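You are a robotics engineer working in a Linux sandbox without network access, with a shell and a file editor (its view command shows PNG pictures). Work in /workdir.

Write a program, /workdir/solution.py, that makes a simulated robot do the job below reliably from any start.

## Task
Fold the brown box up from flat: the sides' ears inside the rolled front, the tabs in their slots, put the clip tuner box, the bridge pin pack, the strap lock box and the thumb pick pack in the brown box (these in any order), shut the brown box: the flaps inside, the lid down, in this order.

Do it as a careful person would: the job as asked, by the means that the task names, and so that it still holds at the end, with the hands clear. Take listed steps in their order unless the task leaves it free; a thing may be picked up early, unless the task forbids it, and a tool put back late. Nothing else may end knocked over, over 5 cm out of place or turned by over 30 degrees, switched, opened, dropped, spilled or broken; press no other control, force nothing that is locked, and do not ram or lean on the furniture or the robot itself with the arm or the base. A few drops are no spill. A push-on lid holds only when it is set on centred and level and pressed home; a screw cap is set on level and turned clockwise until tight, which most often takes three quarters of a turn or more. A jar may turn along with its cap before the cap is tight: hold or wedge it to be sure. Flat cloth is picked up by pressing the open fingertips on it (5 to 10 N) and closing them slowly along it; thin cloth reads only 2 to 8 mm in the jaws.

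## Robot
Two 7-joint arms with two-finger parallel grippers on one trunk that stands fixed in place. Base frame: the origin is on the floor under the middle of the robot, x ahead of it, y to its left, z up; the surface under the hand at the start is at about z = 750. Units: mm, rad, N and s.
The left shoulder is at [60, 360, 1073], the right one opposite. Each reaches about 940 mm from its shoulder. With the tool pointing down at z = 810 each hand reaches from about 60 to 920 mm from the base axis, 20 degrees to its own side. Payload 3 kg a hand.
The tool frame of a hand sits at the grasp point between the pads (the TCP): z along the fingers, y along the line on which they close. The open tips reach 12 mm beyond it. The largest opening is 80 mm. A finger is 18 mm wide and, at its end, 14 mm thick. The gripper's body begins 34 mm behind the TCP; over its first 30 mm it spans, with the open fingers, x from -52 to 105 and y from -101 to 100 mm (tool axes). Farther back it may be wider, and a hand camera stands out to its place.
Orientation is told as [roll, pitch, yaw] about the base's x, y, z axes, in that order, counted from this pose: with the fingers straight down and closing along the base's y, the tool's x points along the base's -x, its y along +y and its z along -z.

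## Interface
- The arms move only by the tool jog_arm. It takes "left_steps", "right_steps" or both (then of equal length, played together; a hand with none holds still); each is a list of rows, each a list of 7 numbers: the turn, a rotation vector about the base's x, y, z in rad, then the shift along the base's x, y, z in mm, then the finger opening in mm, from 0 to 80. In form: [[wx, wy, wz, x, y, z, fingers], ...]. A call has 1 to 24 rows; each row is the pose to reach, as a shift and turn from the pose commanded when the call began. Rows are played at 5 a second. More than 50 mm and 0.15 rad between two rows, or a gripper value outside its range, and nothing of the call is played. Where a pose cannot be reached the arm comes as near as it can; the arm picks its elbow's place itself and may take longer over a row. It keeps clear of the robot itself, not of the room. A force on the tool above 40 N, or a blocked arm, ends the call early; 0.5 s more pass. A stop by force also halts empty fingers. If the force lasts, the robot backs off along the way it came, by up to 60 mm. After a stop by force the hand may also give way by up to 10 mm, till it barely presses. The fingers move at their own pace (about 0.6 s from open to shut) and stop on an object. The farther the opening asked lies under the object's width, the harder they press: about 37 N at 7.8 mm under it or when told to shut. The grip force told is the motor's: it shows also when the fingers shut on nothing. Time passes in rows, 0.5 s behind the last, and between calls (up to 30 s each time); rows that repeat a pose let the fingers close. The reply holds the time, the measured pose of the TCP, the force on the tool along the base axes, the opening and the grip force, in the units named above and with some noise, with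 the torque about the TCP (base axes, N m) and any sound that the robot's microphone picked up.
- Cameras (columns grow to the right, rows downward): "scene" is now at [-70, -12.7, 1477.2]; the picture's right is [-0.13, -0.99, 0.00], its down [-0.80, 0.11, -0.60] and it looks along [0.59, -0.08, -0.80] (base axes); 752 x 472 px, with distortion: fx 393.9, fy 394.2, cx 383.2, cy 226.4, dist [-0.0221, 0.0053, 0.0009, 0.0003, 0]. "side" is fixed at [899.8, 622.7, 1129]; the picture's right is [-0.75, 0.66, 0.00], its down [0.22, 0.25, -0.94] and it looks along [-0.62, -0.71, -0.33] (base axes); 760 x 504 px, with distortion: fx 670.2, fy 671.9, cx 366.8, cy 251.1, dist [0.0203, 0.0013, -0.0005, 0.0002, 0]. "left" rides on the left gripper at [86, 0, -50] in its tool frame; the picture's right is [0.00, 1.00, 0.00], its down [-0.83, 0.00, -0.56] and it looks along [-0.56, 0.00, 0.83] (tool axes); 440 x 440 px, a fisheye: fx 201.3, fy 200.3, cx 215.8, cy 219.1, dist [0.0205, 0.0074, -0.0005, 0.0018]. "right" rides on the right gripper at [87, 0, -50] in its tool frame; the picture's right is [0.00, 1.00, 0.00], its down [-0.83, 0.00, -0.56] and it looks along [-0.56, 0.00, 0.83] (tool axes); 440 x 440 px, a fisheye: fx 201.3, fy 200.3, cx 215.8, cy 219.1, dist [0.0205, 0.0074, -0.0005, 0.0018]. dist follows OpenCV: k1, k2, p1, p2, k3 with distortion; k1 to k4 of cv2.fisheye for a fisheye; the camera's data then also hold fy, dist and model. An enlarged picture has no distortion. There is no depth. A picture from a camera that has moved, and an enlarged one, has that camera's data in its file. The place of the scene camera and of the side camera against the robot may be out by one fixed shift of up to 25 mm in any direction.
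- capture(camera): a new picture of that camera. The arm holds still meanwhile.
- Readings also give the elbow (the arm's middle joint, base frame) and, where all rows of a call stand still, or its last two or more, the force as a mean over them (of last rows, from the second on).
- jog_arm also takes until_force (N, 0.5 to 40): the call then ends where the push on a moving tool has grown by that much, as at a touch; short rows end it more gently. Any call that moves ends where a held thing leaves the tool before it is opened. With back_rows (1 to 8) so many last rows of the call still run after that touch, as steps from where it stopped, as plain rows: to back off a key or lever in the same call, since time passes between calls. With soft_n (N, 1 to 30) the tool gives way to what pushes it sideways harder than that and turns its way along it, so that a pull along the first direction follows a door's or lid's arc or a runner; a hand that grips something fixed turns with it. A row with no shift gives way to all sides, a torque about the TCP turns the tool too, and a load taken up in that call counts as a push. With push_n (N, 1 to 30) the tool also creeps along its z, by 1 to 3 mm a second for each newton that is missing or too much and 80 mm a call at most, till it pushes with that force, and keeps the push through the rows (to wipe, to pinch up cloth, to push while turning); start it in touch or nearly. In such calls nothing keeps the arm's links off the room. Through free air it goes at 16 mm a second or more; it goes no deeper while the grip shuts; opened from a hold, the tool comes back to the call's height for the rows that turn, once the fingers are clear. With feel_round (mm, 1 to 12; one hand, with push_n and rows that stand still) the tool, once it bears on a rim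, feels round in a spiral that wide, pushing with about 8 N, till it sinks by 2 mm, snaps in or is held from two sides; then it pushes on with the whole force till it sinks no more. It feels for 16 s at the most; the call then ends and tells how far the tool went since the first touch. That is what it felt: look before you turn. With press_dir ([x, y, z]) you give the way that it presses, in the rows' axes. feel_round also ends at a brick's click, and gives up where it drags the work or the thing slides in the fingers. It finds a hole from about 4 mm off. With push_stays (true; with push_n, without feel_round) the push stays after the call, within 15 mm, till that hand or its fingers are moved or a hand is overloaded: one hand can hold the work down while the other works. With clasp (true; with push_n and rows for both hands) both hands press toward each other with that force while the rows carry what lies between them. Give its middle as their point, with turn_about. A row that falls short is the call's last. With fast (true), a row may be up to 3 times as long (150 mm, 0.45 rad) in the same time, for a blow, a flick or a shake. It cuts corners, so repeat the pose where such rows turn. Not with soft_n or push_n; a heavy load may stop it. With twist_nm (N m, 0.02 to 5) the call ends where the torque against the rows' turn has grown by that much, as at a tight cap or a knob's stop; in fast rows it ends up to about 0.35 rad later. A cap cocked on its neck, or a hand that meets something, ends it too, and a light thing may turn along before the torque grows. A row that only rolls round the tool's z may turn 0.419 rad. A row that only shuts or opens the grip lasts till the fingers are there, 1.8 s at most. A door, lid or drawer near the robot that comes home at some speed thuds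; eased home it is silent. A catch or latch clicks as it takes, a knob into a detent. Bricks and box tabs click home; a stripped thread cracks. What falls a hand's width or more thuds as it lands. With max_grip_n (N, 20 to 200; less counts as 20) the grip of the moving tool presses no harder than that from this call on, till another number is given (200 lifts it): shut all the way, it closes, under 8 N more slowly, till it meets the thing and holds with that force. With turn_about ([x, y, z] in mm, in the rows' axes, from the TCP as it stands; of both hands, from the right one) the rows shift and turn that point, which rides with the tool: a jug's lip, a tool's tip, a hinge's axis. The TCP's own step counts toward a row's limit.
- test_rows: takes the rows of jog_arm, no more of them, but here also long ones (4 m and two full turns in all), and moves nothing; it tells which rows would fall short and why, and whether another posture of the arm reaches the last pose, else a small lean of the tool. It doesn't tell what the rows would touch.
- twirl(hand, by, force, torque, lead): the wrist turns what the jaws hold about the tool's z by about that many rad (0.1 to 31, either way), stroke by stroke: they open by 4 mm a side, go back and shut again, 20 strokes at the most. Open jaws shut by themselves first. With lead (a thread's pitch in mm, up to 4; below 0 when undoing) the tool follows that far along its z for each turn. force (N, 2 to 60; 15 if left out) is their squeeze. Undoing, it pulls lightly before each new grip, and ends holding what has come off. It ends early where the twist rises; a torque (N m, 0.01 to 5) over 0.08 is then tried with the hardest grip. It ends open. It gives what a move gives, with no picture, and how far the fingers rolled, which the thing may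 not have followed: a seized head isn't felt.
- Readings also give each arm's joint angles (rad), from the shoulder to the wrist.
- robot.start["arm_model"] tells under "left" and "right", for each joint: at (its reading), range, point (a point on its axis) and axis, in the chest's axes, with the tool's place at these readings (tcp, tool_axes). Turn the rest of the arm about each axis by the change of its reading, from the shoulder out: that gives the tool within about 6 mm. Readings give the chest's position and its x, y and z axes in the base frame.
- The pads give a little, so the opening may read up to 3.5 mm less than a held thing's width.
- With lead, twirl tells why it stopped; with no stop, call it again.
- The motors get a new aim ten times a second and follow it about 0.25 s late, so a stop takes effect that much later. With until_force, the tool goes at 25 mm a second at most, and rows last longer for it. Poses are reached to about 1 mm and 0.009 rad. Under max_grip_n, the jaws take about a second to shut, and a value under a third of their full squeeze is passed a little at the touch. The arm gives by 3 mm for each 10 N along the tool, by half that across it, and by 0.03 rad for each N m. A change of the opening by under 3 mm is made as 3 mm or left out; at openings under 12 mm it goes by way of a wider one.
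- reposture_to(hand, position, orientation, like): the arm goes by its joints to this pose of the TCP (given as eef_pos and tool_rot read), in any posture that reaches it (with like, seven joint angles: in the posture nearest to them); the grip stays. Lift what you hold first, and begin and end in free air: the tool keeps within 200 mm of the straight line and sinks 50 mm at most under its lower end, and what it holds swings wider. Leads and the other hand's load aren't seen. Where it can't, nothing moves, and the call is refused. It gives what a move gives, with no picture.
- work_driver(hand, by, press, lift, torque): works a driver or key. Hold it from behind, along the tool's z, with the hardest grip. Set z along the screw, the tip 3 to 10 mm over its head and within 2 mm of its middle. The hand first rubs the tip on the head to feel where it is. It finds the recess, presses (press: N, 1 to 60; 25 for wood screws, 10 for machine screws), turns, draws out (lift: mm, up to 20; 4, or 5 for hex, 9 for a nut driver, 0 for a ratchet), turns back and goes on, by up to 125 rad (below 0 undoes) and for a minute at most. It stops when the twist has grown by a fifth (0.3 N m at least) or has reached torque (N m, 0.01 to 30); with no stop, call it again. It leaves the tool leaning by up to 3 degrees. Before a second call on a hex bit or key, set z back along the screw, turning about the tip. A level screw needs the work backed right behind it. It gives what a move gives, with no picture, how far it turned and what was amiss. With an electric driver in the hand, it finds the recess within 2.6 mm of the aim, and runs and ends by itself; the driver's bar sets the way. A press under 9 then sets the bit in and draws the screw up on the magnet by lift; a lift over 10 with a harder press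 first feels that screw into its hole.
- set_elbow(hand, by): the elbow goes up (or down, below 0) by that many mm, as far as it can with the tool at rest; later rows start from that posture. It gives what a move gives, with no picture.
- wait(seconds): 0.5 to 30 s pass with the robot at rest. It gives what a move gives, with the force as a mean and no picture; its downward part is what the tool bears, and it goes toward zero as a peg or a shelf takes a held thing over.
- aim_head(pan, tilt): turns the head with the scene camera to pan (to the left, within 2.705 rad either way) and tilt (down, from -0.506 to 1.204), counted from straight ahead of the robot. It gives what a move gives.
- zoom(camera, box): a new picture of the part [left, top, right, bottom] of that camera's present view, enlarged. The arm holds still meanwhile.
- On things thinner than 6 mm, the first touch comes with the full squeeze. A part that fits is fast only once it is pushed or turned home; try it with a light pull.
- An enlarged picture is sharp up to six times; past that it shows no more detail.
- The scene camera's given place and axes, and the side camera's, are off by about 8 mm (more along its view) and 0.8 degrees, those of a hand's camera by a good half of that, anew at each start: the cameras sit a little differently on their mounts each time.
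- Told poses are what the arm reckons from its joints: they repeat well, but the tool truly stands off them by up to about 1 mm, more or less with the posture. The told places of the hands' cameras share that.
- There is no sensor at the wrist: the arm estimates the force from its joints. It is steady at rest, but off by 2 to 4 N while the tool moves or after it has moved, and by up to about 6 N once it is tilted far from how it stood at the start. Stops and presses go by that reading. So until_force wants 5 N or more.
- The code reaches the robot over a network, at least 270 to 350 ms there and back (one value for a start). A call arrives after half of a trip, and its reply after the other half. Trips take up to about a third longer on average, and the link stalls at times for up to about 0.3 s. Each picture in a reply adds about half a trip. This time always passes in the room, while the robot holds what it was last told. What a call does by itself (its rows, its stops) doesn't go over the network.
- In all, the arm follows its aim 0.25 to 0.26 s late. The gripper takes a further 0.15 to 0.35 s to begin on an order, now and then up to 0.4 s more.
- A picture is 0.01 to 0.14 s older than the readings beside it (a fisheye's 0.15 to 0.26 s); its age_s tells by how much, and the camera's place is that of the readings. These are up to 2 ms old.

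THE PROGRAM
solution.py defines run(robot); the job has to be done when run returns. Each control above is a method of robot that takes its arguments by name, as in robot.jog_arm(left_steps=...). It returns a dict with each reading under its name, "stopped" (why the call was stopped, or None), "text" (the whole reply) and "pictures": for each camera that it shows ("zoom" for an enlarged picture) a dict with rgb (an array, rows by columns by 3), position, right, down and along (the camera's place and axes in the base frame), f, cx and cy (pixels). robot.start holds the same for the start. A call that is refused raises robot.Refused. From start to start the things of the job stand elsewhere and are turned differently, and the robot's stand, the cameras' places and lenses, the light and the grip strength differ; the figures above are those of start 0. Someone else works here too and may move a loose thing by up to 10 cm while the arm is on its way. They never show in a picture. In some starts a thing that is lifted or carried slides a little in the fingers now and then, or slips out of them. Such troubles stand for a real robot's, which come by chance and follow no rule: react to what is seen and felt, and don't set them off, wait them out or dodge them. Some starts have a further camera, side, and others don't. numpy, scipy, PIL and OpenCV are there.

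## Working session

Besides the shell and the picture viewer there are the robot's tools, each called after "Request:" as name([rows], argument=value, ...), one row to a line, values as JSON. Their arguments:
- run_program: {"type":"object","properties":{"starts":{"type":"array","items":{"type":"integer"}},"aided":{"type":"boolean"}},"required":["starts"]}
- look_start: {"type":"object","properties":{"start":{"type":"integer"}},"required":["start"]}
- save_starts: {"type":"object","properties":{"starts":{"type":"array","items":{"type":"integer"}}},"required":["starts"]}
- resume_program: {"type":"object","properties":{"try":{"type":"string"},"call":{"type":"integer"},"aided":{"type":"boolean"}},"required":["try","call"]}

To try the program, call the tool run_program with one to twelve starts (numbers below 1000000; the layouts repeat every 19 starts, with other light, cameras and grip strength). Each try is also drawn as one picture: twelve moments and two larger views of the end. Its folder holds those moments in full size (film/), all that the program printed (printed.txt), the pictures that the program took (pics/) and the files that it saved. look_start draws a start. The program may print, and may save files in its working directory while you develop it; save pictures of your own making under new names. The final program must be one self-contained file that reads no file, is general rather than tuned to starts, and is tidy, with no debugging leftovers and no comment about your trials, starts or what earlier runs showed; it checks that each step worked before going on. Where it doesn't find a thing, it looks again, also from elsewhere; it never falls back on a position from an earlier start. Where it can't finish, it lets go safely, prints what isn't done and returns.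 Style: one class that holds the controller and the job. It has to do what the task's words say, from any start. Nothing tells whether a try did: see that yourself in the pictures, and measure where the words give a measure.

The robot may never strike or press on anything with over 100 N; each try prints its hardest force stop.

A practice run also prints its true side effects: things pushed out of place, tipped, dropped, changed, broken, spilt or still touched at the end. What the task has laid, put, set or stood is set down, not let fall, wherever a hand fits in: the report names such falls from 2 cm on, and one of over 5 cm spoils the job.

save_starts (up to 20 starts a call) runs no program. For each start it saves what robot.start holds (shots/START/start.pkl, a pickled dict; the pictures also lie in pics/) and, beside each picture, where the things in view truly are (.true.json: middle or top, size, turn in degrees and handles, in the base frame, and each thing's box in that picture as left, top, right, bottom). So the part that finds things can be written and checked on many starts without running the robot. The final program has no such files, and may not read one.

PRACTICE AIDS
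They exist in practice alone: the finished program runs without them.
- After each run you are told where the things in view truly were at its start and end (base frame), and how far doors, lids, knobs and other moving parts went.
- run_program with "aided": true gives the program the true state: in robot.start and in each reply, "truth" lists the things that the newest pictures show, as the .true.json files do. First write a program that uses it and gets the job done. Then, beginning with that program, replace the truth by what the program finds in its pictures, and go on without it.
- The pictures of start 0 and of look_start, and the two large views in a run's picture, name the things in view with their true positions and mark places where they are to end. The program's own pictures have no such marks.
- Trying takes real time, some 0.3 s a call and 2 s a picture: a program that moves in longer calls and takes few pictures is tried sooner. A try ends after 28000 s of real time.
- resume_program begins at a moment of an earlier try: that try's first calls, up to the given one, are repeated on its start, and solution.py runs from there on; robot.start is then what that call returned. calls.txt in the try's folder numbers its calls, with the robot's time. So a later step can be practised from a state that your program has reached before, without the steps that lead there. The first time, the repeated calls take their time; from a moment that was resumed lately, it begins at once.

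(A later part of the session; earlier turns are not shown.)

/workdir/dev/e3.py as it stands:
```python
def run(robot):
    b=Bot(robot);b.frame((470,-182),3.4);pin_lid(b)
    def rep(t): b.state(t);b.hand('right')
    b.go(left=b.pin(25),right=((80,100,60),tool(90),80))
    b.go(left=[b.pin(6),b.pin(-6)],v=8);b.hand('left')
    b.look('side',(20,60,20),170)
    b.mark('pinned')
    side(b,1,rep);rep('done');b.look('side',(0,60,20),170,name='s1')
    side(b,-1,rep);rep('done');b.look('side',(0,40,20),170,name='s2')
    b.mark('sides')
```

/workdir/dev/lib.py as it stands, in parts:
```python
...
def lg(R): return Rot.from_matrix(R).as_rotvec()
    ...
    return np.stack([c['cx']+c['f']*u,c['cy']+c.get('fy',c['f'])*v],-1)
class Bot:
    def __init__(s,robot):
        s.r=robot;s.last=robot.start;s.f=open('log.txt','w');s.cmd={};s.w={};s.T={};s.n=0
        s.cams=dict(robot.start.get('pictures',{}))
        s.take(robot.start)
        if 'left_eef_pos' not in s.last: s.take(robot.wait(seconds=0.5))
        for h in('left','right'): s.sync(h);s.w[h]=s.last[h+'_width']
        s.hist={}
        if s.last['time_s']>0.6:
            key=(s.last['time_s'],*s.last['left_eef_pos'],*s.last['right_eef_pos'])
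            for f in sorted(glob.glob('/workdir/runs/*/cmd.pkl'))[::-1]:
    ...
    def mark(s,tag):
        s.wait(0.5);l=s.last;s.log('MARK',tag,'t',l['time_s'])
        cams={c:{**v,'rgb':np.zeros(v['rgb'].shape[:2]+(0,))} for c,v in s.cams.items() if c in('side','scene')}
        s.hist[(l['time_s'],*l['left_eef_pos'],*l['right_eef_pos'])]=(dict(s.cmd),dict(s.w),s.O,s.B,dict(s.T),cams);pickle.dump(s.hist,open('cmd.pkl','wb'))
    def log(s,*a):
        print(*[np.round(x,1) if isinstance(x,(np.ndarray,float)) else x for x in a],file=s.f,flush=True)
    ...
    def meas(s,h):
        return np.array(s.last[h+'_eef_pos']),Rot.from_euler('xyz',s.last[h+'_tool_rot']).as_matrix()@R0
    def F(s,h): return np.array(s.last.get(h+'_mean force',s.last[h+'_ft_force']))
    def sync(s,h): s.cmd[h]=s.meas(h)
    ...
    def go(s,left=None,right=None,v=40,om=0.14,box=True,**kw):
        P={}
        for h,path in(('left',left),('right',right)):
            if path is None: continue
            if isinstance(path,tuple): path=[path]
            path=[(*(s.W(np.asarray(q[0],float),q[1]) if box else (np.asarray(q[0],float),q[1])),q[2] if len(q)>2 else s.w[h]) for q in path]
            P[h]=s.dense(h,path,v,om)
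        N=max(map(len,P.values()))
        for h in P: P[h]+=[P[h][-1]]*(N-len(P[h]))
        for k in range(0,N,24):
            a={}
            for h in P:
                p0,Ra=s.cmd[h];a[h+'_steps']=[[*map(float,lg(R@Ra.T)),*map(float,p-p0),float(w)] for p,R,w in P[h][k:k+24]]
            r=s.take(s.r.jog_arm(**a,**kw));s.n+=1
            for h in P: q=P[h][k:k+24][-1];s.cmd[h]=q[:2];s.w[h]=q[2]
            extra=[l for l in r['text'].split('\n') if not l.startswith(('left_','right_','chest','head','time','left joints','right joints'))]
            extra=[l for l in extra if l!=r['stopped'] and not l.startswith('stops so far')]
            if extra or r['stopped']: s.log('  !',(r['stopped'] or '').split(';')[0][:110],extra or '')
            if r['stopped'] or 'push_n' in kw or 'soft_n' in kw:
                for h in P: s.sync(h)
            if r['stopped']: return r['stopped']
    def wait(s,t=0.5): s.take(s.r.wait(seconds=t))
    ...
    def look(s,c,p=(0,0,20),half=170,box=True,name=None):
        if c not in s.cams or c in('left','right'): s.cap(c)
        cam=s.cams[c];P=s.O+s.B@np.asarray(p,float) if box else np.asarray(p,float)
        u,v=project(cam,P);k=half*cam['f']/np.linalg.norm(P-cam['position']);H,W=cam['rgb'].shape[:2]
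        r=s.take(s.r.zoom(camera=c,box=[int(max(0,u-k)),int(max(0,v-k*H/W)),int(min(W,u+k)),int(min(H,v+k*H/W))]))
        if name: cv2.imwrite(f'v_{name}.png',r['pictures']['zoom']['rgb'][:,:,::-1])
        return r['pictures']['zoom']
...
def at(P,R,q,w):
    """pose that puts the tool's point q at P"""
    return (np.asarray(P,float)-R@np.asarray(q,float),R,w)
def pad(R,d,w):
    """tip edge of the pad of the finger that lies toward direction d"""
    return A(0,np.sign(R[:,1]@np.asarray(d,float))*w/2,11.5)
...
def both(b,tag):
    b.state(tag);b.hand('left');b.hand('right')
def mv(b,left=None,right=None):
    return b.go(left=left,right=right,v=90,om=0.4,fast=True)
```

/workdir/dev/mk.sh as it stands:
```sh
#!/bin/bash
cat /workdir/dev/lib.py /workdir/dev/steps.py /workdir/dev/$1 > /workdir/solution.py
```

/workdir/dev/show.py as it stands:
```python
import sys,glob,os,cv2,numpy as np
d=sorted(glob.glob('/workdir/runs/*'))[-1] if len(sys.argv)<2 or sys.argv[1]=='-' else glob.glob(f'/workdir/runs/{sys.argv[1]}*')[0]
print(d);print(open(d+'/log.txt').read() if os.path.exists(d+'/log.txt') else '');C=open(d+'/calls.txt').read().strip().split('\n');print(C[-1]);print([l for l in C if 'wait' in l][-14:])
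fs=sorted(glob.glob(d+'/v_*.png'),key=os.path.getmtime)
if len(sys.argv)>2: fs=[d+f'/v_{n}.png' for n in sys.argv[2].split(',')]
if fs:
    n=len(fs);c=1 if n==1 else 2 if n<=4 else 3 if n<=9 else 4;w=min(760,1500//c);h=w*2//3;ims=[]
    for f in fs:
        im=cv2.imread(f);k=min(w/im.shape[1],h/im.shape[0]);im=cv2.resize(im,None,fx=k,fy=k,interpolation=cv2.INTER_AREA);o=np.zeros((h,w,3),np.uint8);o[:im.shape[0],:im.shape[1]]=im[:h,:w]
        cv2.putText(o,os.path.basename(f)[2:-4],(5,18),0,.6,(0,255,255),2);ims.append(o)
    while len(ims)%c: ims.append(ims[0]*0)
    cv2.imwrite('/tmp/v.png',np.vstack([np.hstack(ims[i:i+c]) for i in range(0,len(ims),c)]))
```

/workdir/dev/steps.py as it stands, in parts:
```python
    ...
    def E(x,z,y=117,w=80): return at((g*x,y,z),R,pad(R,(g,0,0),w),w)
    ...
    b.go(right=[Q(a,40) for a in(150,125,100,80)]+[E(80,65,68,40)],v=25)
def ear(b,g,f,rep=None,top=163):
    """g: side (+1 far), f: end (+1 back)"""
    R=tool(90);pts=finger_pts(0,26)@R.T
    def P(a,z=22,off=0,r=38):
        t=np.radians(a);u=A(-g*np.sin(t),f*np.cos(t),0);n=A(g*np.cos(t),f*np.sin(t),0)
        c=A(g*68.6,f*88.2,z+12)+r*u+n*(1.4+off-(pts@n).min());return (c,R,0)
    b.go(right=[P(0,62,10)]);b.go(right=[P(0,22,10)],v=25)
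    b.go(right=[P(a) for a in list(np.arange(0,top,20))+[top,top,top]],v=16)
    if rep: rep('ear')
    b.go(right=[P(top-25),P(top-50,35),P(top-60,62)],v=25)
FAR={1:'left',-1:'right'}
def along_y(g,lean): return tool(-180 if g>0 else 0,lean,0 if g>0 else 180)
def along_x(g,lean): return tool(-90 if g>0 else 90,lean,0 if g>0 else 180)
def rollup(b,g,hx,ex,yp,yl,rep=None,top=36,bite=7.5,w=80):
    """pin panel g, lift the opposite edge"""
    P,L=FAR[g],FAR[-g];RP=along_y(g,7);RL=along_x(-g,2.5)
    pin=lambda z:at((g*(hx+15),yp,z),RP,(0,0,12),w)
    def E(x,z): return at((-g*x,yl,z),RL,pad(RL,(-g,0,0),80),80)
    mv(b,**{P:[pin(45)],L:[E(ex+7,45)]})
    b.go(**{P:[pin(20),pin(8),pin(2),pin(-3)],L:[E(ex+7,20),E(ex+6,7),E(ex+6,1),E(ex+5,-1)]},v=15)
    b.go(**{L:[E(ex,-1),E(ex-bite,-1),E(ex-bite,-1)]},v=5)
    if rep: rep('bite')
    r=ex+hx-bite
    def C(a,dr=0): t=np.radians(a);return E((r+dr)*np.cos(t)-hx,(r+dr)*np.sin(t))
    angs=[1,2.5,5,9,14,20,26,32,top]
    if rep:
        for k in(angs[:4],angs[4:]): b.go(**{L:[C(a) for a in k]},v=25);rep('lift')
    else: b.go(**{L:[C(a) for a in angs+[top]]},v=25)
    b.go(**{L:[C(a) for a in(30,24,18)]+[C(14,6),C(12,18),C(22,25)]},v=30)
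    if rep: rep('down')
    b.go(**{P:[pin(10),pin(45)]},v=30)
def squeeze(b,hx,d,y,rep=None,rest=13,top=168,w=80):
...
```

```bash
cd /workdir/dev; python3 - <<'E'
s=open('lib.py').read()
s=s.replace("""            if r['stopped'] or 'push_n' in kw or 'soft_n' in kw:
                for h in P: s.sync(h)
            if r['stopped']: return r['stopped']""","""            if r['stopped'] and 'passed its limit' in r['stopped']:
                for h in s.cmd: s.sync(h)
                if s.strict: raise SystemExit
            if r['stopped'] or 'push_n' in kw or 'soft_n' in kw or 'out of reach' in r['text']:
                for h in P: s.sync(h)
            if 'out of reach' in r['text'] and s.strict: raise SystemExit
            if r['stopped']: return r['stopped']""")
s=s.replace("class Bot:\n","class Bot:\n    strict=True\n")
s=s.replace("""o[-1]+=f"(s{np.degrees(np.arctan2(q[2]-1.4,abs(q[0])-68.6)):.0f})\"""","pass")
s+='''
def run(robot):
    b=Bot(robot)
    try: main(b)
    except SystemExit: both(b,'ABORT');b.look('side',(0,0,40),220,name='abort')
'''
open('lib.py','w').write(s)
s=open('steps.py').read()
s=s.replace("""    b.go(**{P:[pin(20),pin(8),pin(2),pin(-3)],L:[E(ex+7,20),E(ex+6,7),E(ex+6,1),E(ex+5,-1)]},v=15)
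""","""    b.go(**{P:[pin(20),pin(8),pin(4),pin(3)],L:[E(ex+7,20),E(ex+6,7),E(ex+6,1),E(ex+5,-.5)]},v=15)
    press(b,P,20)
""").replace("E(ex,-1),E(ex-bite,-1),E(ex-bite,-1)","E(ex,-.5),E(ex-bite,-.5),E(ex-bite,-.5)").replace("bite=7.5","bite=6")
s+='''
def press(b,h,n,rows=3):
    t=b.last['time_s'];p,R=b.cmd[h];b.go(**{h:[(p,R,b.w[h])]*rows},box=False,push_n=n,push_stays=True);b.log('  press',h,b.last['time_s']-t,b.F(h))
'''
open('steps.py','w').write(s)
E
cat > e4.py <<'E'
def main(b):
    def rep(t): both(b,t)
    rollup(b,1,68.6,118,30,-40,rep);rep('done');b.look('side',(0,0,20),170,name='s1')
    rollup(b,-1,68.6,118,-30,40,rep);rep('done');b.look('side',(0,0,20),170,name='s2')
    b.mark('set')
    squeeze(b,68.6,49.4,10,rep);rep('done');b.look('side',(0,0,20),170,name='s3')
    b.mark('sides')
E
./mk.sh e4.py
```

```text
(no output)
```

Request:
resume_program(try="015_start0", call=3, aided=true)

```text
start 0: the program ran to its end; ended at 43 s after 22 calls; force stops 1, the hardest at 40 N; side effects: none; picture: runs/016_start0/film.png
truly, at the start (base frame, mm): brown box middle [470.0, -182.0, 751.0], turned 3.0 degrees; clip tuner box middle [413.0, -466.0, 759.0], turned -106.0 degrees; brown box inside top [470.0, -181.0, 753.0], turned 3.0 degrees; bridge pin pack middle [383.0, 216.0, 758.0], turned -86.0 degrees; strap lock box middle [568.0, -462.0, 759.0], turned 48.0 degrees; thumb pick pack middle [511.0, 246.0, 758.0], turned -52.0 degrees; brown box inner wall middle [480.0, -355.0, 751.0], turned to 0.0 degrees (shut 90.0, open 0.0); brown box wall top middle [478.0, -327.0, 751.0], turned to -0.0 degrees (shut 90.0, open 0.0); brown box right front ear middle [571.0, -294.0, 751.0], turned to -0.0 degrees (shut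 90.0, open 0.0); brown box front wall middle [477.0, -299.0, 751.0], turned to -0.0 degrees (shut 90.0, open 0.0); cross screwdriver middle [645.0, 120.0, 765.0], turned -97.0 degrees; brown box left front ear middle [383.0, -305.0, 751.0], turned to -0.0 degrees (shut 90.0, open 0.0); largest hex key middle [727.0, 130.0, 765.0], turned to -0.0 degrees (shut 0.0, open 180.0); microfibre cloth middle [737.0, -402.0, 753.0], its own corners [[602.0, -290.0, 753.0], [623.0, -528.0, 754.0], [864.0, -509.0, 753.0], [843.0, -271.0, 753.0]], 100% lying open; second hex key middle [733.0, 136.0, 765.0], turned to -0.0 degrees (shut 0.0, open 180.0); third hex key middle [737.0, 141.0, 765.0], turned to -0.0 degrees (shut 0.0, open 180.0)
truly, at the end (base frame, mm): brown box middle [469.0, -181.0, 752.0], turned 4.0 degrees; clip tuner box middle [413.0, -466.0, 759.0], turned -106.0 degrees; brown box inside top [469.0, -180.0, 753.0], turned 4.0 degrees; bridge pin pack middle [383.0, 216.0, 758.0], turned -86.0 degrees; strap lock box middle [568.0, -462.0, 759.0], turned 48.0 degrees; thumb pick pack middle [511.0, 246.0, 758.0], turned -52.0 degrees; marker pen middle [635.0, -160.0, 759.0], turned -99.0 degrees; brown box left side middle [375.0, -187.0, 754.0], turned to 6.0 degrees (shut 90.0, open 0.0); brown box right side middle [562.0, -176.0, 757.0], turned to 13.5 degrees (shut 90.0, open 0.0); brown box right back ear middle [555.0, -60.0, 758.0], turned to 0.9 degrees (shut 90.0, open 0.0); felt oiling block middle [712.0, -120.0, 763.0], turned 18.0 degrees; brown box left front ear middle [383.0, -304.0, 754.0], turned to 0.2 degrees (shut 90.0, open 0.0); brown box left back ear middle [368.0, -71.0, 754.0], turned to 0.1 degrees (shut 90.0, open 0.0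); brown box right front ear middle [569.0, -293.0, 757.0], turned to 0.0 degrees (shut 90.0, open 0.0); brown box back wall middle [462.0, -65.0, 752.0], turned to -0.0 degrees (shut 90.0, open 0.0); brown box front wall middle [476.0, -298.0, 752.0], turned to 0.8 degrees (shut 90.0, open 0.0)
truly, parts that move: brown box inner wall turns from 90 (shut) to 0 (open) degrees: 0 at the start, 0 to 0 on the way, -0 at the end; brown box wall top turns from 90 (shut) to 0 (open) degrees: -0 at the start, -0 to -0 on the way, -0 at the end; brown box right front ear turns from 90 (shut) to 0 (open) degrees: -0 at the start, -0 to 0.1 on the way, 0 at the end; brown box front wall turns from 90 (shut) to 0 (open) degrees: -0 at the start, -0 to 2.7 on the way, 0.8 at the end; brown box left front ear turns from 90 (shut) to 0 (open) degrees: -0 at the start, -0 to 0.2 on the way, 0.2 at the end; largest hex key turns from 0 (shut) to 180 (open) degrees: -0 at the start, -0 to -0 on the way, -0 at the end; second hex key turns from 0 (shut) to 180 (open) degrees: -0 at the start, -0 to -0 on the way, -0 at the end; third hex key turns from 0 (shut) to 180 (open) degrees: -0 at the start, -0 to -0 on the way, -0 at the end
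```

```bash
cd /workdir/dev; python3 show.py
```

```text
/workdir/runs/016_start0
resumed uns/015_start0/cmd.pkl 7.3
  press left 1.4 [-3.2  4.2 16.9]
  S bite rsi=-0 lsi=-0 lfrea=0 rbaea=0 frwa=0 bawa=0 wato=-0 rfrea=0 lbaea=0 box[ 2. -1.  1.] y4.0 t0
  H  left [86.6 29.2 15.9] w 80.0 F [ 1.2  2.  18.7] g 0.1
  H  right [-76.7 -40.2  14. ] w 80.0 F [-13.4  -0.6   7.9] g 0.0
  S lift rsi=7 lsi=2 lfrea=0 rbaea=0 frwa=0 bawa=2 wato=-0 rfrea=0 lbaea=0 box[ 3. -2. 10.] y4.0 t7
  H  left [87.5 29.3 15.8] w 80.0 F [ 2.4  4.8 20.6] g 0.0
  H  right [-74.1 -40.5  39.7] w 80.0 F [-8.7 -3.1 -1.9] g 0.1
  S lift rsi=32 lsi=10 lfrea=0 rbaea=1 bawa=10 frwa=1 wato=-0 rfrea=0 lbaea=0 box[14. -2. 38.] y4.0 t32
  H  left [87.9 29.1 15.8] w 80.0 F [ 3.6  3.1 19.6] g 0.0
  H  right [-42.  -40.7 120.1] w 80.0 F [-12.6  -3.    5.8] g 0.6
  S down rsi=6 lsi=1 rbaea=1 lfrea=0 bawa=1 frwa=1 rfrea=0 wato=-0 box[ 3. -2.  8.] y4.0 t6
  H  left [87.8 29.1 15.8] w 80.0 F [ 2.6  3.9 20.6] g 0.0
  H  right [-82.4 -40.1  90.7] w 80.0 F [-0.8  0.7 -1.1] g 0.1
  S done rsi=9 rbaea=1 lsi=1 lfrea=-0 bawa=0 frwa=1 rfrea=0 wato=-0 box[-1.  1.  1.] y3.0 t0
  H  left [83.8 30.9 45.7] w 80.0 F [ 1.1 -1.5 -1.6] g 0.2
  H  right [-82.1 -40.1  90.5] w 80.0 F [-0.8  0.6 -1.2] g 0.1
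  press right 1.4 [-3.6 -0.6 16.5]
  S bite lsi=-0 rsi=9 rbaea=1 lfrea=0 bawa=0 frwa=1 wato=-0 lbaea=0 rfrea=0 box[-1.  0.  1.] y3.0 t0
  H  left [80.1 40.4 13.9] w 80.0 F [13.5  0.2 18.7] g 0.0
  H  right [-85.4 -29.   16.2] w 80.0 F [-4.7  0.9 19.1] g 0.0
  S lift lsi=2 rsi=20 rbaea=1 lfrea=0 bawa=1 frwa=1 wato=-0 lbaea=0 rfrea=0 box[-2.  1.  4.] y4.0 t2
  H  left [72.8 42.4 31.7] w 80.0 F [8.  0.4 0.8] g 0.3
  H  right [-85.9 -29.2  16.1] w 80.0 F [-7.3 -1.4 20.6] g 0.0
  S lift lsi=26 rsi=31 rbaea=1 lfrea=0 frwa=3 bawa=8 wato=-0 lbaea=0 rfrea=0 inwa=-0 box[-9.  2. 32.] y4.0 t26
  H  left [ 40.7  42.1 110.2] w 80.0 F [ 7.  -1.3  2.3] g 0.1
  H  right [-85.8 -29.2  16.1] w 80.0 F [-6.9 -1.1 19.2] g 0.1
  S down lsi=5 rsi=14 lfrea=0 rbaea=1 frwa=2 bawa=1 wato=-0 lbaea=0 inwa=-0 box[-2.  1.  7.] y4.0 t5
  H  left [80.8 40.6 79.7] w 80.0 F [ 3.6 -1.2 -1.1] g 0.1
  H  right [-85.7 -29.2  16.1] w 80.0 F [-6.6 -1.2 19.3] g 0.1
  S done lsi=6 rsi=14 lfrea=0 rbaea=1 frwa=1 bawa=-0 wato=-0 lbaea=0 inwa=-0 box[-1.  1.  2.] y4.0 t0
  H  left [81.3 40.3 79.4] w 80.0 F [ 3.2 -1.7 -0.7] g 0.1
  H  right [-83.8 -31.2  50.6] w 80.0 F [-0.8  0.5 -0.5] g 0.1
MARK set t 38.6
  ! stopped in row 5 (left hand): the force on the tool passed its limit at 40 N (the readings are from after the  
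  S ABORT lsi=6 rsi=14 rbaea=1 lfrea=0 lbaea=0 rfrea=0 bawa=-0 frwa=1 box[-1.  1.  2.] y4.0 t0
  H  left [134.   28.7  13.4] w 80.0 F [ 2.5 -2.   0.1] g 0.0
  H  right [-133.2   -8.6   17.2] w 80.0 F [-0.1 -0.5  0.1] g 0.0

25 42.3 s zoom
['3 7.3 s wait', '22 38.6 s wait']
```

```bash
cd /workdir/dev; python3 - <<'E'
s=open('lib.py').read()
s=s.replace("""    return b.go(left=left,right=right,v=90,om=0.4,fast=True)
""","""    b.go(left=left,right=right,v=90,om=0.4,fast=True)
    if left is not None: b.sync('left')
    if right is not None: b.sync('right')
""")
open('lib.py','w').write(s)
s=open('steps.py').read()
s=s[s.index('FAR='):s.index('def rollup')]+s[s.index('def press'):]+s[s.index('def ear('):s.index('FAR=')]
s+='''
def chord(hx,d,th):
    t=np.radians(th);x,z=2*hx+d*np.cos(t),d*np.sin(t);return np.hypot(x,z),np.degrees(np.arctan2(z,x))
def pair(b,hx,d,y,yl,rep,w=80,top=44,bite=6,end=168):
    ex=hx+d
    def pin(g,z): return at((g*(hx+15),y,z),along_y(g,7),(0,0,12),w)
    RL=along_x(-1,2.5)
    def E(x,z): return at((-x,yl,z),RL,pad(RL,(-1,0,0),80),80)
    def S(g,x,z,lean=7): return at((g*x,y+g*9,z),along_y(g,lean),(-8.8,0,12),w)
    mv(b,left=[pin(1,35)],right=[E(ex+7,35)])
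    b.go(left=[pin(1,12),pin(1,5),pin(1,3)],right=[E(ex+7,12),E(ex+6,3),E(ex+5,0)],v=25)
    press(b,'left',20,2)
    r=ex+hx-bite
    def C(a,dr=0): t=np.radians(a);return E((r+dr)*np.cos(t)-hx,(r+dr)*np.sin(t))
    b.go(right=[E(ex,0),E(ex-bite,0),E(ex-bite,0)]+[C(a) for a in(1,2.5,5,9,14,20,26,32,38,top,top)],v=25)
    rep('z1')
    b.go(right=[C(top-10),C(top-20),C(top-26,6),C(top-28,20),C(top-20,30)],v=40)
    rep('z1 rest')
    b.go(left=[pin(1,20),pin(1,55)],v=40)
    mv(b,left=[S(1,ex+8,45)],right=[pin(-1,45)])
    rep('z1 free')
    b.go(left=[S(1,ex+7,15),S(1,ex+6,4),S(1,ex+3,2.5)],right=[pin(-1,15),pin(-1,5),pin(-1,3)],v=30)
    press(b,'right',20,2)
    r2,o=chord(hx,d,33);r1,o1=chord(hx,d,17)
    def D(a,k,dr=0): t=np.radians(a+o1+k*(o-o1));r=r1+k*(r2-r1)+dr;return S(1,r*np.cos(t)-hx-1,r*np.sin(t)-10)
    b.go(left=[D(0,0),D(1,.4),D(4,.8)]+[D(a,1) for a in(9,15,22,29,36,top,top)],v=25)
    rep('z2')
    b.go(left=[D(top-10,.8),D(top-20,.4),D(top-30,0,3),D(top-32,0,14)],v=40)
    b.go(right=[pin(-1,20),pin(-1,35),S(-1,ex+8,35)],left=[S(1,ex+10,40)],v=40);b.sync('left');b.sync('right')
    rep('z2 free');b.mark('set')
    def two(L): return {FAR[g]:[S(g,*q) for q in L] for g in(1,-1)}
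    def P(a,dx,dz,lean): t=np.radians(a);return (hx+d*np.cos(t)+1.4*np.sin(t)+dx,1.4+d*np.sin(t)+dz,lean)
    def Q(a,r=d*.68,n=1.4,lean=14): t=np.radians(a);return (hx+r*np.cos(t)+n*np.sin(t),1.4+r*np.sin(t)-n*np.cos(t),lean)
    b.go(**two([(ex+7,12,7),(ex+6,3,7),(ex+1,3,7),P(22,-2,-14,7),P(32,-2,-16,8)]),v=12);rep('sq')
    b.go(**two([P(45,-2,-17,10),P(60,-2,-18,12),P(75,-2,-18,14),P(90,-2,-18,14)]),v=12);rep('sq')
    b.go(**two([Q(a) for a in(105,120,135,150,160,end,end,end)]),v=12);rep('top')
    b.go(**two([Q(a) for a in(150,125,100,80)]+[(hx+15,75,10)]),v=25);b.sync('left');b.sync('right')
'''
open('steps.py','w').write(s)
E
cat > e4.py <<'E'
def main(b):
    def rep(t): both(b,t)
    pair(b,68.6,49.4,20,-55,rep);rep('done');b.look('side',(0,0,20),170,name='s3')
    b.mark('sides')
E
./mk.sh e4.py
```

```text
(no output)
```

Request:
resume_program(try="015_start0", call=3, aided=true)

```text
start 0: the program ran to its end; ended at 41 s after 19 calls; force stops 0; side effects: none; picture: runs/017_start0/film.png
truly, at the start (base frame, mm): brown box middle [470.0, -182.0, 751.0], turned 3.0 degrees; clip tuner box middle [413.0, -466.0, 759.0], turned -106.0 degrees; brown box inside top [470.0, -181.0, 753.0], turned 3.0 degrees; bridge pin pack middle [383.0, 216.0, 758.0], turned -86.0 degrees; strap lock box middle [568.0, -462.0, 759.0], turned 48.0 degrees; thumb pick pack middle [511.0, 246.0, 758.0], turned -52.0 degrees; brown box inner wall middle [480.0, -355.0, 751.0], turned to 0.0 degrees (shut 90.0, open 0.0); brown box wall top middle [478.0, -327.0, 751.0], turned to -0.0 degrees (shut 90.0, open 0.0); brown box right front ear middle [571.0, -294.0, 751.0], turned to -0.0 degrees (shut 90.0, open 0.0); brown box front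 wall middle [477.0, -299.0, 751.0], turned to -0.0 degrees (shut 90.0, open 0.0); cross screwdriver middle [645.0, 120.0, 765.0], turned -97.0 degrees; brown box left front ear middle [383.0, -305.0, 751.0], turned to -0.0 degrees (shut 90.0, open 0.0); largest hex key middle [727.0, 130.0, 765.0], turned to -0.0 degrees (shut 0.0, open 180.0); microfibre cloth middle [737.0, -402.0, 753.0], its own corners [[602.0, -290.0, 753.0], [623.0, -528.0, 754.0], [864.0, -509.0, 753.0], [843.0, -271.0, 753.0]], 100% lying open; second hex key middle [733.0, 136.0, 765.0], turned to -0.0 degrees (shut 0.0, open 180.0); third hex key middle [737.0, 141.0, 765.0], turned to -0.0 degrees (shut 0.0, open 180.0)
truly, at the end (base frame, mm): brown box middle [461.0, -180.0, 752.0], turned 3.0 degrees; clip tuner box middle [413.0, -466.0, 759.0], turned -106.0 degrees; brown box inside top [461.0, -179.0, 753.0], turned 3.0 degrees; bridge pin pack middle [383.0, 216.0, 758.0], turned -86.0 degrees; strap lock box middle [568.0, -462.0, 759.0], turned 48.0 degrees; thumb pick pack middle [511.0, 246.0, 758.0], turned -52.0 degrees; brown box left side middle [367.0, -186.0, 752.0], turned to -0.0 degrees (shut 90.0, open 0.0); brown box right side middle [555.0, -175.0, 755.0], turned to 6.9 degrees (shut 90.0, open 0.0); marker pen middle [635.0, -160.0, 759.0], turned -99.0 degrees; brown box right back ear middle [548.0, -59.0, 755.0], turned to 0.7 degrees (shut 90.0, open 0.0); brown box left back ear middle [361.0, -70.0, 752.0], turned to 0.1 degrees (shut 90.0, open 0.0); brown box left front ear middle [374.0, -303.0, 752.0], turned to 0.1 degrees (shut 90.0, open 0.0); brown box back wall middle [455.0, -64.0, 752.0], turned to -0.0 degrees (shut 90.0, open 0.0); brown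 box right front ear middle [562.0, -292.0, 755.0], turned to 0.1 degrees (shut 90.0, open 0.0); felt oiling block middle [712.0, -120.0, 763.0], turned 18.0 degrees; brown box front wall middle [468.0, -297.0, 752.0], turned to 0.3 degrees (shut 90.0, open 0.0)
truly, parts that move: brown box inner wall turns from 90 (shut) to 0 (open) degrees: 0 at the start, 0 to 0 on the way, -0 at the end; brown box wall top turns from 90 (shut) to 0 (open) degrees: -0 at the start, -0 to -0 on the way, -0 at the end; brown box right front ear turns from 90 (shut) to 0 (open) degrees: -0 at the start, -0 to 0.1 on the way, 0.1 at the end; brown box front wall turns from 90 (shut) to 0 (open) degrees: -0 at the start, -0 to 0.3 on the way, 0.3 at the end; brown box left front ear turns from 90 (shut) to 0 (open) degrees: -0 at the start, -0 to 0.1 on the way, 0.1 at the end; largest hex key turns from 0 (shut) to 180 (open) degrees: -0 at the start, -0 to -0 on the way, -0 at the end; second hex key turns from 0 (shut) to 180 (open) degrees: -0 at the start, -0 to -0 on the way, -0 at the end; third hex key turns from 0 (shut) to 180 (open) degrees: -0 at the start, -0 to -0 on the way, -0 at the end
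```

```bash
cd /workdir/dev; python3 show.py
```

```text
/workdir/runs/017_start0
resumed uns/015_start0/cmd.pkl 7.3
  press left 1.2 [-1.6  3.6 14.8]
  S z1 rsi=3 rbaea=1 bawa=0 rfrea=0 frwa=0 lsi=-0 lfrea=-0 wato=-0 box[ 3. -2.  5.] y4.0 t3
  H  left [88.3 18.1 15.9] w 80.0 F [ 3.7  3.3 20.4] g 0.0
  H  right [-22.2 -55.  138.7] w 80.0 F [-1.  -0.5 -0.1] g 0.1
  S z1 rest rsi=3 rbaea=1 lsi=-0 lfrea=-0 bawa=0 rfrea=0 frwa=0 wato=-0 box[ 3. -2.  5.] y4.0 t3
  H  left [88.3 18.  16. ] w 80.0 F [ 4.6  1.3 18.6] g 0.0
  H  right [-84.7 -54.8  98.3] w 80.0 F [-1.4  0.1 -0.5] g 0.0
  S z1 free lsi=0 rsi=6 rbaea=1 lbaea=0 bawa=0 lfrea=-0 rfrea=0 frwa=0 box[-4.  2.  1.] y3.0 t0
  H  left [134.   30.5  43.9] w 80.0 F [ 1.   0.2 -0.2] g 0.1
  H  right [-84.4  19.4  57. ] w 80.0 F [-0.4 -1.6  0.5] g 0.1
  press right 1.2 [-2.8 -2.8 17.1]
  S z2 lsi=-0 lbaea=0 bawa=0 lfrea=0 rsi=6 frwa=0 rbaea=1 wato=-0 rfrea=0 box[-3.  2.  1.] y3.0 t0
  H  left [ 50.3  28.4 145.1] w 80.0 F [ 1.9 -2.8  0.9] g 0.1
  H  right [-85.   20.7  16.1] w 80.0 F [-3.4 -3.  19.9] g 0.1
  S z2 free lsi=-0 rsi=6 rbaea=1 lbaea=0 lfrea=0 rfrea=0 bawa=0 box[-3.  2.  2.] y3.0 t0
  H  left [138.4  28.3  50.8] w 80.0 F [ 1.7 -0.4  0.5] g 0.0
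  H  right [-135.9   10.4   39.2] w 80.0 F [ 1.6 -0.5  0.8] g 0.1
MARK set t 30.2
  S sq lsi=-0 rsi=7 rbaea=1 lbaea=0 lfrea=0 rfrea=0 bawa=-0 frwa=0 box[-9.  3.  2.] y3.0 t0
  H  left [119.8  28.2  22.5] w 80.0 F [ 3.  -2.4 -0.4] g 0.1
  H  right [-120.1   11.5   22.1] w 80.0 F [-0.8  0.  -0.3] g 0.1
  S sq rsi=7 lsi=-0 rbaea=1 lbaea=0 bawa=-0 lfrea=0 rfrea=0 frwa=0 box[-9.  3.  2.] y3.0 t0
  H  left [80.1 28.9 42.9] w 80.0 F [ 2.8 -0.2 -0.4] g 0.1
  H  right [-79.4  11.6  42.2] w 80.0 F [-0.8 -0.7  0.2] g 0.1
  S top rsi=7 lsi=-0 rbaea=1 bawa=-0 lbaea=0 frwa=0 lfrea=0 rfrea=0 wato=-0 box[-9.  3.  2.] y3.0 t0
  H  left [47.5 29.2 19.2] w 80.0 F [ 1.3 -1.4  0.4] g 0.0
  H  right [-47.6  11.8  19.2] w 80.0 F [-0.5  0.6  0.8] g 0.1
  S done lsi=-0 rsi=7 rbaea=1 lbaea=0 lfrea=0 bawa=-0 rfrea=0 frwa=0 box[-9.  3.  2.] y3.0 t0
  H  left [94.6 28.8 85.8] w 80.0 F [ 1.2 -2.   0.6] g 0.1
  H  right [-94.7  11.4  85.5] w 80.0 F [ 0.1 -0.5 -0.4] g 0.1
MARK sides t 41.1

22 41.1 s wait
['3 7.3 s wait', '16 30.2 s wait', '22 41.1 s wait']
```

```bash
cd /workdir/dev; python3 - <<'E'
s=open('steps.py').read()
s=s[:s.index('def pair')]
s=s.replace("push_n=n,push_stays=True","push_n=n,push_stays=True,press_dir=[0,0,-1]")
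s+='''
def pair(b,hx,d,y,yl,rep,w=80,top=44,bite=5.5,end=168):
    ex=hx+d
    def pin(g,z): return at((g*(hx+14),y,z),along_y(g,7),(0,0,12),w)
    RL=along_x(-1,2.2)
    def E(x,z): return at((-x,yl,z),RL,pad(RL,(-1,0,0),80),80)
    def S(g,x,z,lean=7): return at((g*x,y+g*9,z),along_y(g,lean),(-8.8,0,12),w)
    mv(b,left=[pin(1,35)],right=[E(ex+7,35)])
    b.go(left=[pin(1,12),pin(1,5),pin(1,3)],right=[E(ex+7,12),E(ex+6,3),E(ex+5,-.7)],v=25)
    press(b,'left',20,2)
    r=ex+hx-bite
    def C(a,dr=0): t=np.radians(a);return E((r+dr)*np.cos(t)-hx,(r+dr)*np.sin(t))
    b.go(right=[E(ex,-.7),E(ex-bite,-.7),E(ex-bite,-.7)]+[C(a) for a in(1.5,5,10,16,22,22)],v=25)
    rep('z0')
    b.go(right=[C(14,4),C(10,15),E(ex+7,5),E(ex+4,0)],v=40)
    rep('z0 rest')
    b.go(right=[E(ex-bite-1,0),C(1.5,-1)]+[C(a,-2) for a in(5,11,18,25,32,38,top,top)],v=25)
    rep('z1')
    b.go(right=[C(top-10),C(top-20),C(top-26,6),C(top-28,20),C(top-20,30)],v=40)
    rep('z1 rest')
    b.go(left=[pin(1,20),pin(1,55)],v=40)
    mv(b,left=[S(1,ex+9,45)],right=[pin(-1,45)])
    rep('z1 free')
    b.go(left=[S(1,ex+8,15),S(1,ex+7,4),S(1,ex+5,2)],right=[pin(-1,15),pin(-1,5),pin(-1,3)],v=30)
    press(b,'right',20,2)
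    r2,o=chord(hx,d,42)
    def D(a,dr=0): t=np.radians(a+o);r=r2+dr;return S(1,r*np.cos(t)-hx-1,r*np.sin(t)-12)
    b.go(left=[S(1,ex-2,2),S(1,ex-8,3),S(1,ex-10,10)]+[D(a) for a in(0,7,15,22,29,36,top,top)],v=25)
    rep('z2')
    b.go(left=[D(top-10,2),D(top-20,6),D(top-30,12),D(top-32,25)],v=40)
    b.go(right=[pin(-1,20),pin(-1,35),S(-1,ex+10,35)],left=[S(1,ex+12,40)],v=40);b.sync('left');b.sync('right')
    rep('z2 free');b.mark('set')
    def two(L): return {FAR[g]:[S(g,*q) for q in L] for g in(1,-1)}
    def P(a,dx,dz,lean): t=np.radians(a);return (hx+d*np.cos(t)+1.4*np.sin(t)+dx,1.4+d*np.sin(t)+dz,lean)
    def Q(a,r=d*.68,n=1.4,lean=14): t=np.radians(a);return (hx+r*np.cos(t)+n*np.sin(t),1.4+r*np.sin(t)-n*np.cos(t),lean)
    b.go(**two([(ex+10,12,7),(ex+8,2,7),(ex,2,7),(ex-5,2,7),P(26,-2,-16,7),P(35,-2,-17,8)]),v=12);rep('sq')
    b.go(**two([P(45,-2,-17,10),P(60,-2,-18,12),P(75,-2,-18,14),P(90,-2,-18,14)]),v=12);rep('sq')
    b.go(**two([Q(a) for a in(105,120,135,150,160,end,end,end)]),v=12);rep('top')
    b.go(**two([Q(a) for a in(150,125,100,80)]+[(hx+15,75,10)]),v=25);b.sync('left');b.sync('right')
'''
open('steps.py','w').write(s)
E
./mk.sh e4.py
```

```text
(no output)
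```

Request:
resume_program(try="015_start0", call=3, aided=true)

```text
start 0: the program ran to its end; ended at 13 s after 5 calls; force stops 1, the hardest at 40 N; side effects: order box is still touched; order box right side is still touched; order box left side is still touched; picture: runs/018_start0/film.png
truly, at the start (base frame, mm): brown box middle [470.0, -182.0, 751.0], turned 3.0 degrees; clip tuner box middle [413.0, -466.0, 759.0], turned -106.0 degrees; brown box inside top [470.0, -181.0, 753.0], turned 3.0 degrees; bridge pin pack middle [383.0, 216.0, 758.0], turned -86.0 degrees; strap lock box middle [568.0, -462.0, 759.0], turned 48.0 degrees; thumb pick pack middle [511.0, 246.0, 758.0], turned -52.0 degrees; brown box inner wall middle [480.0, -355.0, 751.0], turned to 0.0 degrees (shut 90.0, open 0.0); brown box wall top middle [478.0, -327.0, 751.0], turned to -0.0 degrees (shut 90.0, open 0.0); brown box right front ear middle [571.0, -294.0, 751.0], turned to -0.0 degrees (shut 90.0, open 0.0); brown box front wall middle [477.0, -299.0, 751.0], turned to -0.0 degrees (shut 90.0, open 0.0); cross screwdriver middle [645.0, 120.0, 765.0], turned -97.0 degrees; brown box left front ear middle [383.0, -305.0, 751.0], turned to -0.0 degrees (shut 90.0, open 0.0); largest hex key middle [727.0, 130.0, 765.0], turned to -0.0 degrees (shut 0.0, open 180.0); microfibre cloth middle [737.0, -402.0, 753.0], its own corners [[602.0, -290.0, 753.0], [623.0, -528.0, 754.0], [864.0, -509.0, 753.0], [843.0, -271.0, 753.0]], 100% lying open; second hex key middle [733.0, 136.0, 765.0], turned to -0.0 degrees (shut 0.0, open 180.0); third hex key middle [737.0, 141.0, 765.0], turned to -0.0 degrees (shut 0.0, open 180.0)
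truly, at the end (base frame, mm): brown box middle [471.0, -183.0, 751.0], turned 3.0 degrees; clip tuner box middle [413.0, -466.0, 759.0], turned -106.0 degrees; brown box inside top [471.0, -181.0, 753.0], turned 3.0 degrees; bridge pin pack middle [383.0, 216.0, 758.0], turned -86.0 degrees; strap lock box middle [568.0, -462.0, 759.0], turned 48.0 degrees; thumb pick pack middle [511.0, 246.0, 758.0], turned -52.0 degrees; brown box right side middle [565.0, -177.0, 751.0], turned to -0.0 degrees (shut 90.0, open 0.0); brown box left side middle [377.0, -189.0, 752.0], turned to 0.1 degrees (shut 90.0, open 0.0); brown box left front ear middle [385.0, -306.0, 752.0], turned to 0.0 degrees (shut 90.0, open 0.0); marker pen middle [635.0, -160.0, 759.0], turned -99.0 degrees; brown box right back ear middle [558.0, -61.0, 752.0], turned to 0.2 degrees (shut 90.0, open 0.0); brown box front wall middle [479.0, -300.0, 752.0], turned to 0.0 degrees (shut 90.0, open 0.0); brown box wall top middle [480.0, -328.0, 752.0], turned to -0.0 degrees (shut 90.0, open 0.0); brown box back wall middle [464.0, -67.0, 751.0], turned to 0.0 degrees (shut 90.0, open 0.0); brown box right front ear middle [572.0, -295.0, 752.0], turned to 0.1 degrees (shut 90.0, open 0.0); brown box inner wall middle [482.0, -356.0, 752.0], turned to -0.0 degrees (shut 90.0, open 0.0)
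truly, parts that move: brown box inner wall turns from 90 (shut) to 0 (open) degrees: 0 at the start, 0 to 0 on the way, -0 at the end; brown box wall top turns from 90 (shut) to 0 (open) degrees: -0 at the start, -0 to -0 on the way, -0 at the end; brown box right front ear turns from 90 (shut) to 0 (open) degrees: -0 at the start, -0 to 0.1 on the way, 0.1 at the end; brown box front wall turns from 90 (shut) to 0 (open) degrees: -0 at the start, -0 to -0 on the way, 0 at the end; brown box left front ear turns from 90 (shut) to 0 (open) degrees: -0 at the start, -0 to -0 on the way, 0 at the end; largest hex key turns from 0 (shut) to 180 (open) degrees: -0 at the start, -0 to -0 on the way, -0 at the end; second hex key turns from 0 (shut) to 180 (open) degrees: -0 at the start, -0 to -0 on the way, -0 at the end; third hex key turns from 0 (shut) to 180 (open) degrees: -0 at the start, -0 to -0 on the way, -0 at the end
```

```bash
cd /workdir/dev; python3 show.py | sed -e 's/ \(rbaea\|lbaea\|rfrea\|lfrea\|wato\|frwa\|inwa\)=-\?[01]\b//g'
```

```text
/workdir/runs/018_start0
resumed uns/015_start0/cmd.pkl 7.3
  press left 1.2 [-2.   2.1 14.3]
  ! stopped in row 3 (right hand): the force on the tool passed its limit at 40 N (the readings are from after the 
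  S ABORT rsi=-0 lsi=0 bawa=0 box[ 1. -1.  1.] y3.0 t0
  H  left [84.8 18.6 16.4] w 80.0 F [ 1.1 -0.7  1.5] g 0.0
  H  right [-77.7 -54.4  14. ] w 80.0 F [-2.1 -0.9  2.3] g 0.0

8 12.8 s zoom
['3 7.3 s wait']
```

```bash
cd /workdir/dev; cat > e5.py <<'E'
def main(b):
    b.strict=False
    R=along_x(-1,2.2);RP=along_y(1,7)
    def E(x,z): return at((-x,-55,z),R,pad(R,(-1,0,0),80),80)
    def pin(z): return at((83,20,z),RP,(0,0,12),80)
    def err(t):
        o=[]
        for h in('left','right'):
            p,Rm=b.meas(h);o+=[h,b.B.T@(p-b.cmd[h][0]),np.degrees(b.B.T@lg(Rm@b.cmd[h][1].T)),b.B.T@b.F(h)]
        b.log(b.last['time_s'],t,*o)
    err('start')
    b.go(left=pin(35),right=E(135,35),v=90,om=.4,fast=True);err('fast');b.wait();err('w');b.wait();err('w')
    b.go(left=pin(115),right=E(135,115),v=45);err('up');b.wait();err('w')
    b.go(left=pin(35),right=E(135,35),v=45);err('down');b.wait();err('w')
    b.go(left=pin(5),right=E(135,2),v=15);err('2')
    for z in(0,-1,-2,-3): b.go(left=pin(z+3),right=E(135,z));err(z)
    b.wait(2);err('w')
    b.go(right=E(130,-3),v=3);err('slide')
    b.go(left=pin(4),right=E(135,10));err('up')
    c=b.cmd['left'];b.go(left=[pin(4)]*2,push_n=20,push_stays=True,press_dir=[0,0,-1]);b.cmd['left']=c;err('push');b.wait(1);err('w')
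    b.go(left=pin(40));err('left up');b.wait();err('w')
    b.log(b.last['text'])
E
./mk.sh e5.py
```

```text
(no output)
```

Request:
resume_program(try="015_start0", call=3)

```text
start 0: the program ran to its end; ended at 33 s after 19 calls; force stops 0; side effects: none; picture: runs/019_start0/film.png
truly, at the start (base frame, mm): brown box middle [470.0, -182.0, 751.0], turned 3.0 degrees; clip tuner box middle [413.0, -466.0, 759.0], turned -106.0 degrees; brown box inside top [470.0, -181.0, 753.0], turned 3.0 degrees; bridge pin pack middle [383.0, 216.0, 758.0], turned -86.0 degrees; strap lock box middle [568.0, -462.0, 759.0], turned 48.0 degrees; thumb pick pack middle [511.0, 246.0, 758.0], turned -52.0 degrees; brown box inner wall middle [480.0, -355.0, 751.0], turned to 0.0 degrees (shut 90.0, open 0.0); brown box wall top middle [478.0, -327.0, 751.0], turned to -0.0 degrees (shut 90.0, open 0.0); brown box right front ear middle [571.0, -294.0, 751.0], turned to -0.0 degrees (shut 90.0, open 0.0); brown box front wall middle [477.0, -299.0, 751.0], turned to -0.0 degrees (shut 90.0, open 0.0); cross screwdriver middle [645.0, 120.0, 765.0], turned -97.0 degrees; brown box left front ear middle [383.0, -305.0, 751.0], turned to -0.0 degrees (shut 90.0, open 0.0); largest hex key middle [727.0, 130.0, 765.0], turned to -0.0 degrees (shut 0.0, open 180.0); microfibre cloth middle [737.0, -402.0, 753.0], its own corners [[602.0, -290.0, 753.0], [623.0, -528.0, 754.0], [864.0, -509.0, 753.0], [843.0, -271.0, 753.0]], 100% lying open; second hex key middle [733.0, 136.0, 765.0], turned to -0.0 degrees (shut 0.0, open 180.0); third hex key middle [737.0, 141.0, 765.0], turned to -0.0 degrees (shut 0.0, open 180.0)
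truly, at the end (base frame, mm): brown box middle [471.0, -183.0, 752.0], turned 3.0 degrees; clip tuner box middle [413.0, -466.0, 759.0], turned -106.0 degrees; brown box inside top [471.0, -181.0, 753.0], turned 3.0 degrees; bridge pin pack middle [383.0, 216.0, 758.0], turned -86.0 degrees; strap lock box middle [568.0, -462.0, 759.0], turned 48.0 degrees; thumb pick pack middle [511.0, 246.0, 758.0], turned -52.0 degrees; brown box right side middle [565.0, -177.0, 752.0], turned to -0.0 degrees (shut 90.0, open 0.0); brown box left side middle [377.0, -188.0, 752.0], turned to 0.0 degrees (shut 90.0, open 0.0); brown box left front ear middle [384.0, -305.0, 752.0], turned to 0.0 degrees (shut 90.0, open 0.0); marker pen middle [635.0, -160.0, 759.0], turned -99.0 degrees; brown box right back ear middle [558.0, -61.0, 752.0], turned to 0.3 degrees (shut 90.0, open 0.0); brown box front wall middle [477.0, -299.0, 752.0], turned to 0.0 degrees (shut 90.0, open 0.0); brown box back wall middle [464.0, -66.0, 752.0], turned to 0.0 degrees (shut 90.0, open 0.0); brown box wall top middle [479.0, -327.0, 752.0], turned to -0.0 degrees (shut 90.0, open 0.0); brown box right front ear middle [571.0, -294.0, 752.0], turned to 0.1 degrees (shut 90.0, open 0.0); brown box inner wall middle [481.0, -355.0, 752.0], turned to -0.0 degrees (shut 90.0, open 0.0)
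truly, parts that move: brown box inner wall turns from 90 (shut) to 0 (open) degrees: 0 at the start, 0 to 0 on the way, -0 at the end; brown box wall top turns from 90 (shut) to 0 (open) degrees: -0 at the start, -0 to -0 on the way, -0 at the end; brown box right front ear turns from 90 (shut) to 0 (open) degrees: -0 at the start, -0 to 0.1 on the way, 0.1 at the end; brown box front wall turns from 90 (shut) to 0 (open) degrees: -0 at the start, -0 to -0 on the way, 0 at the end; brown box left front ear turns from 90 (shut) to 0 (open) degrees: -0 at the start, -0 to -0 on the way, 0 at the end; largest hex key turns from 0 (shut) to 180 (open) degrees: -0 at the start, -0 to -0 on the way, -0 at the end; second hex key turns from 0 (shut) to 180 (open) degrees: -0 at the start, -0 to -0 on the way, -0 at the end; third hex key turns from 0 (shut) to 180 (open) degrees: -0 at the start, -0 to -0 on the way, -0 at the end
```

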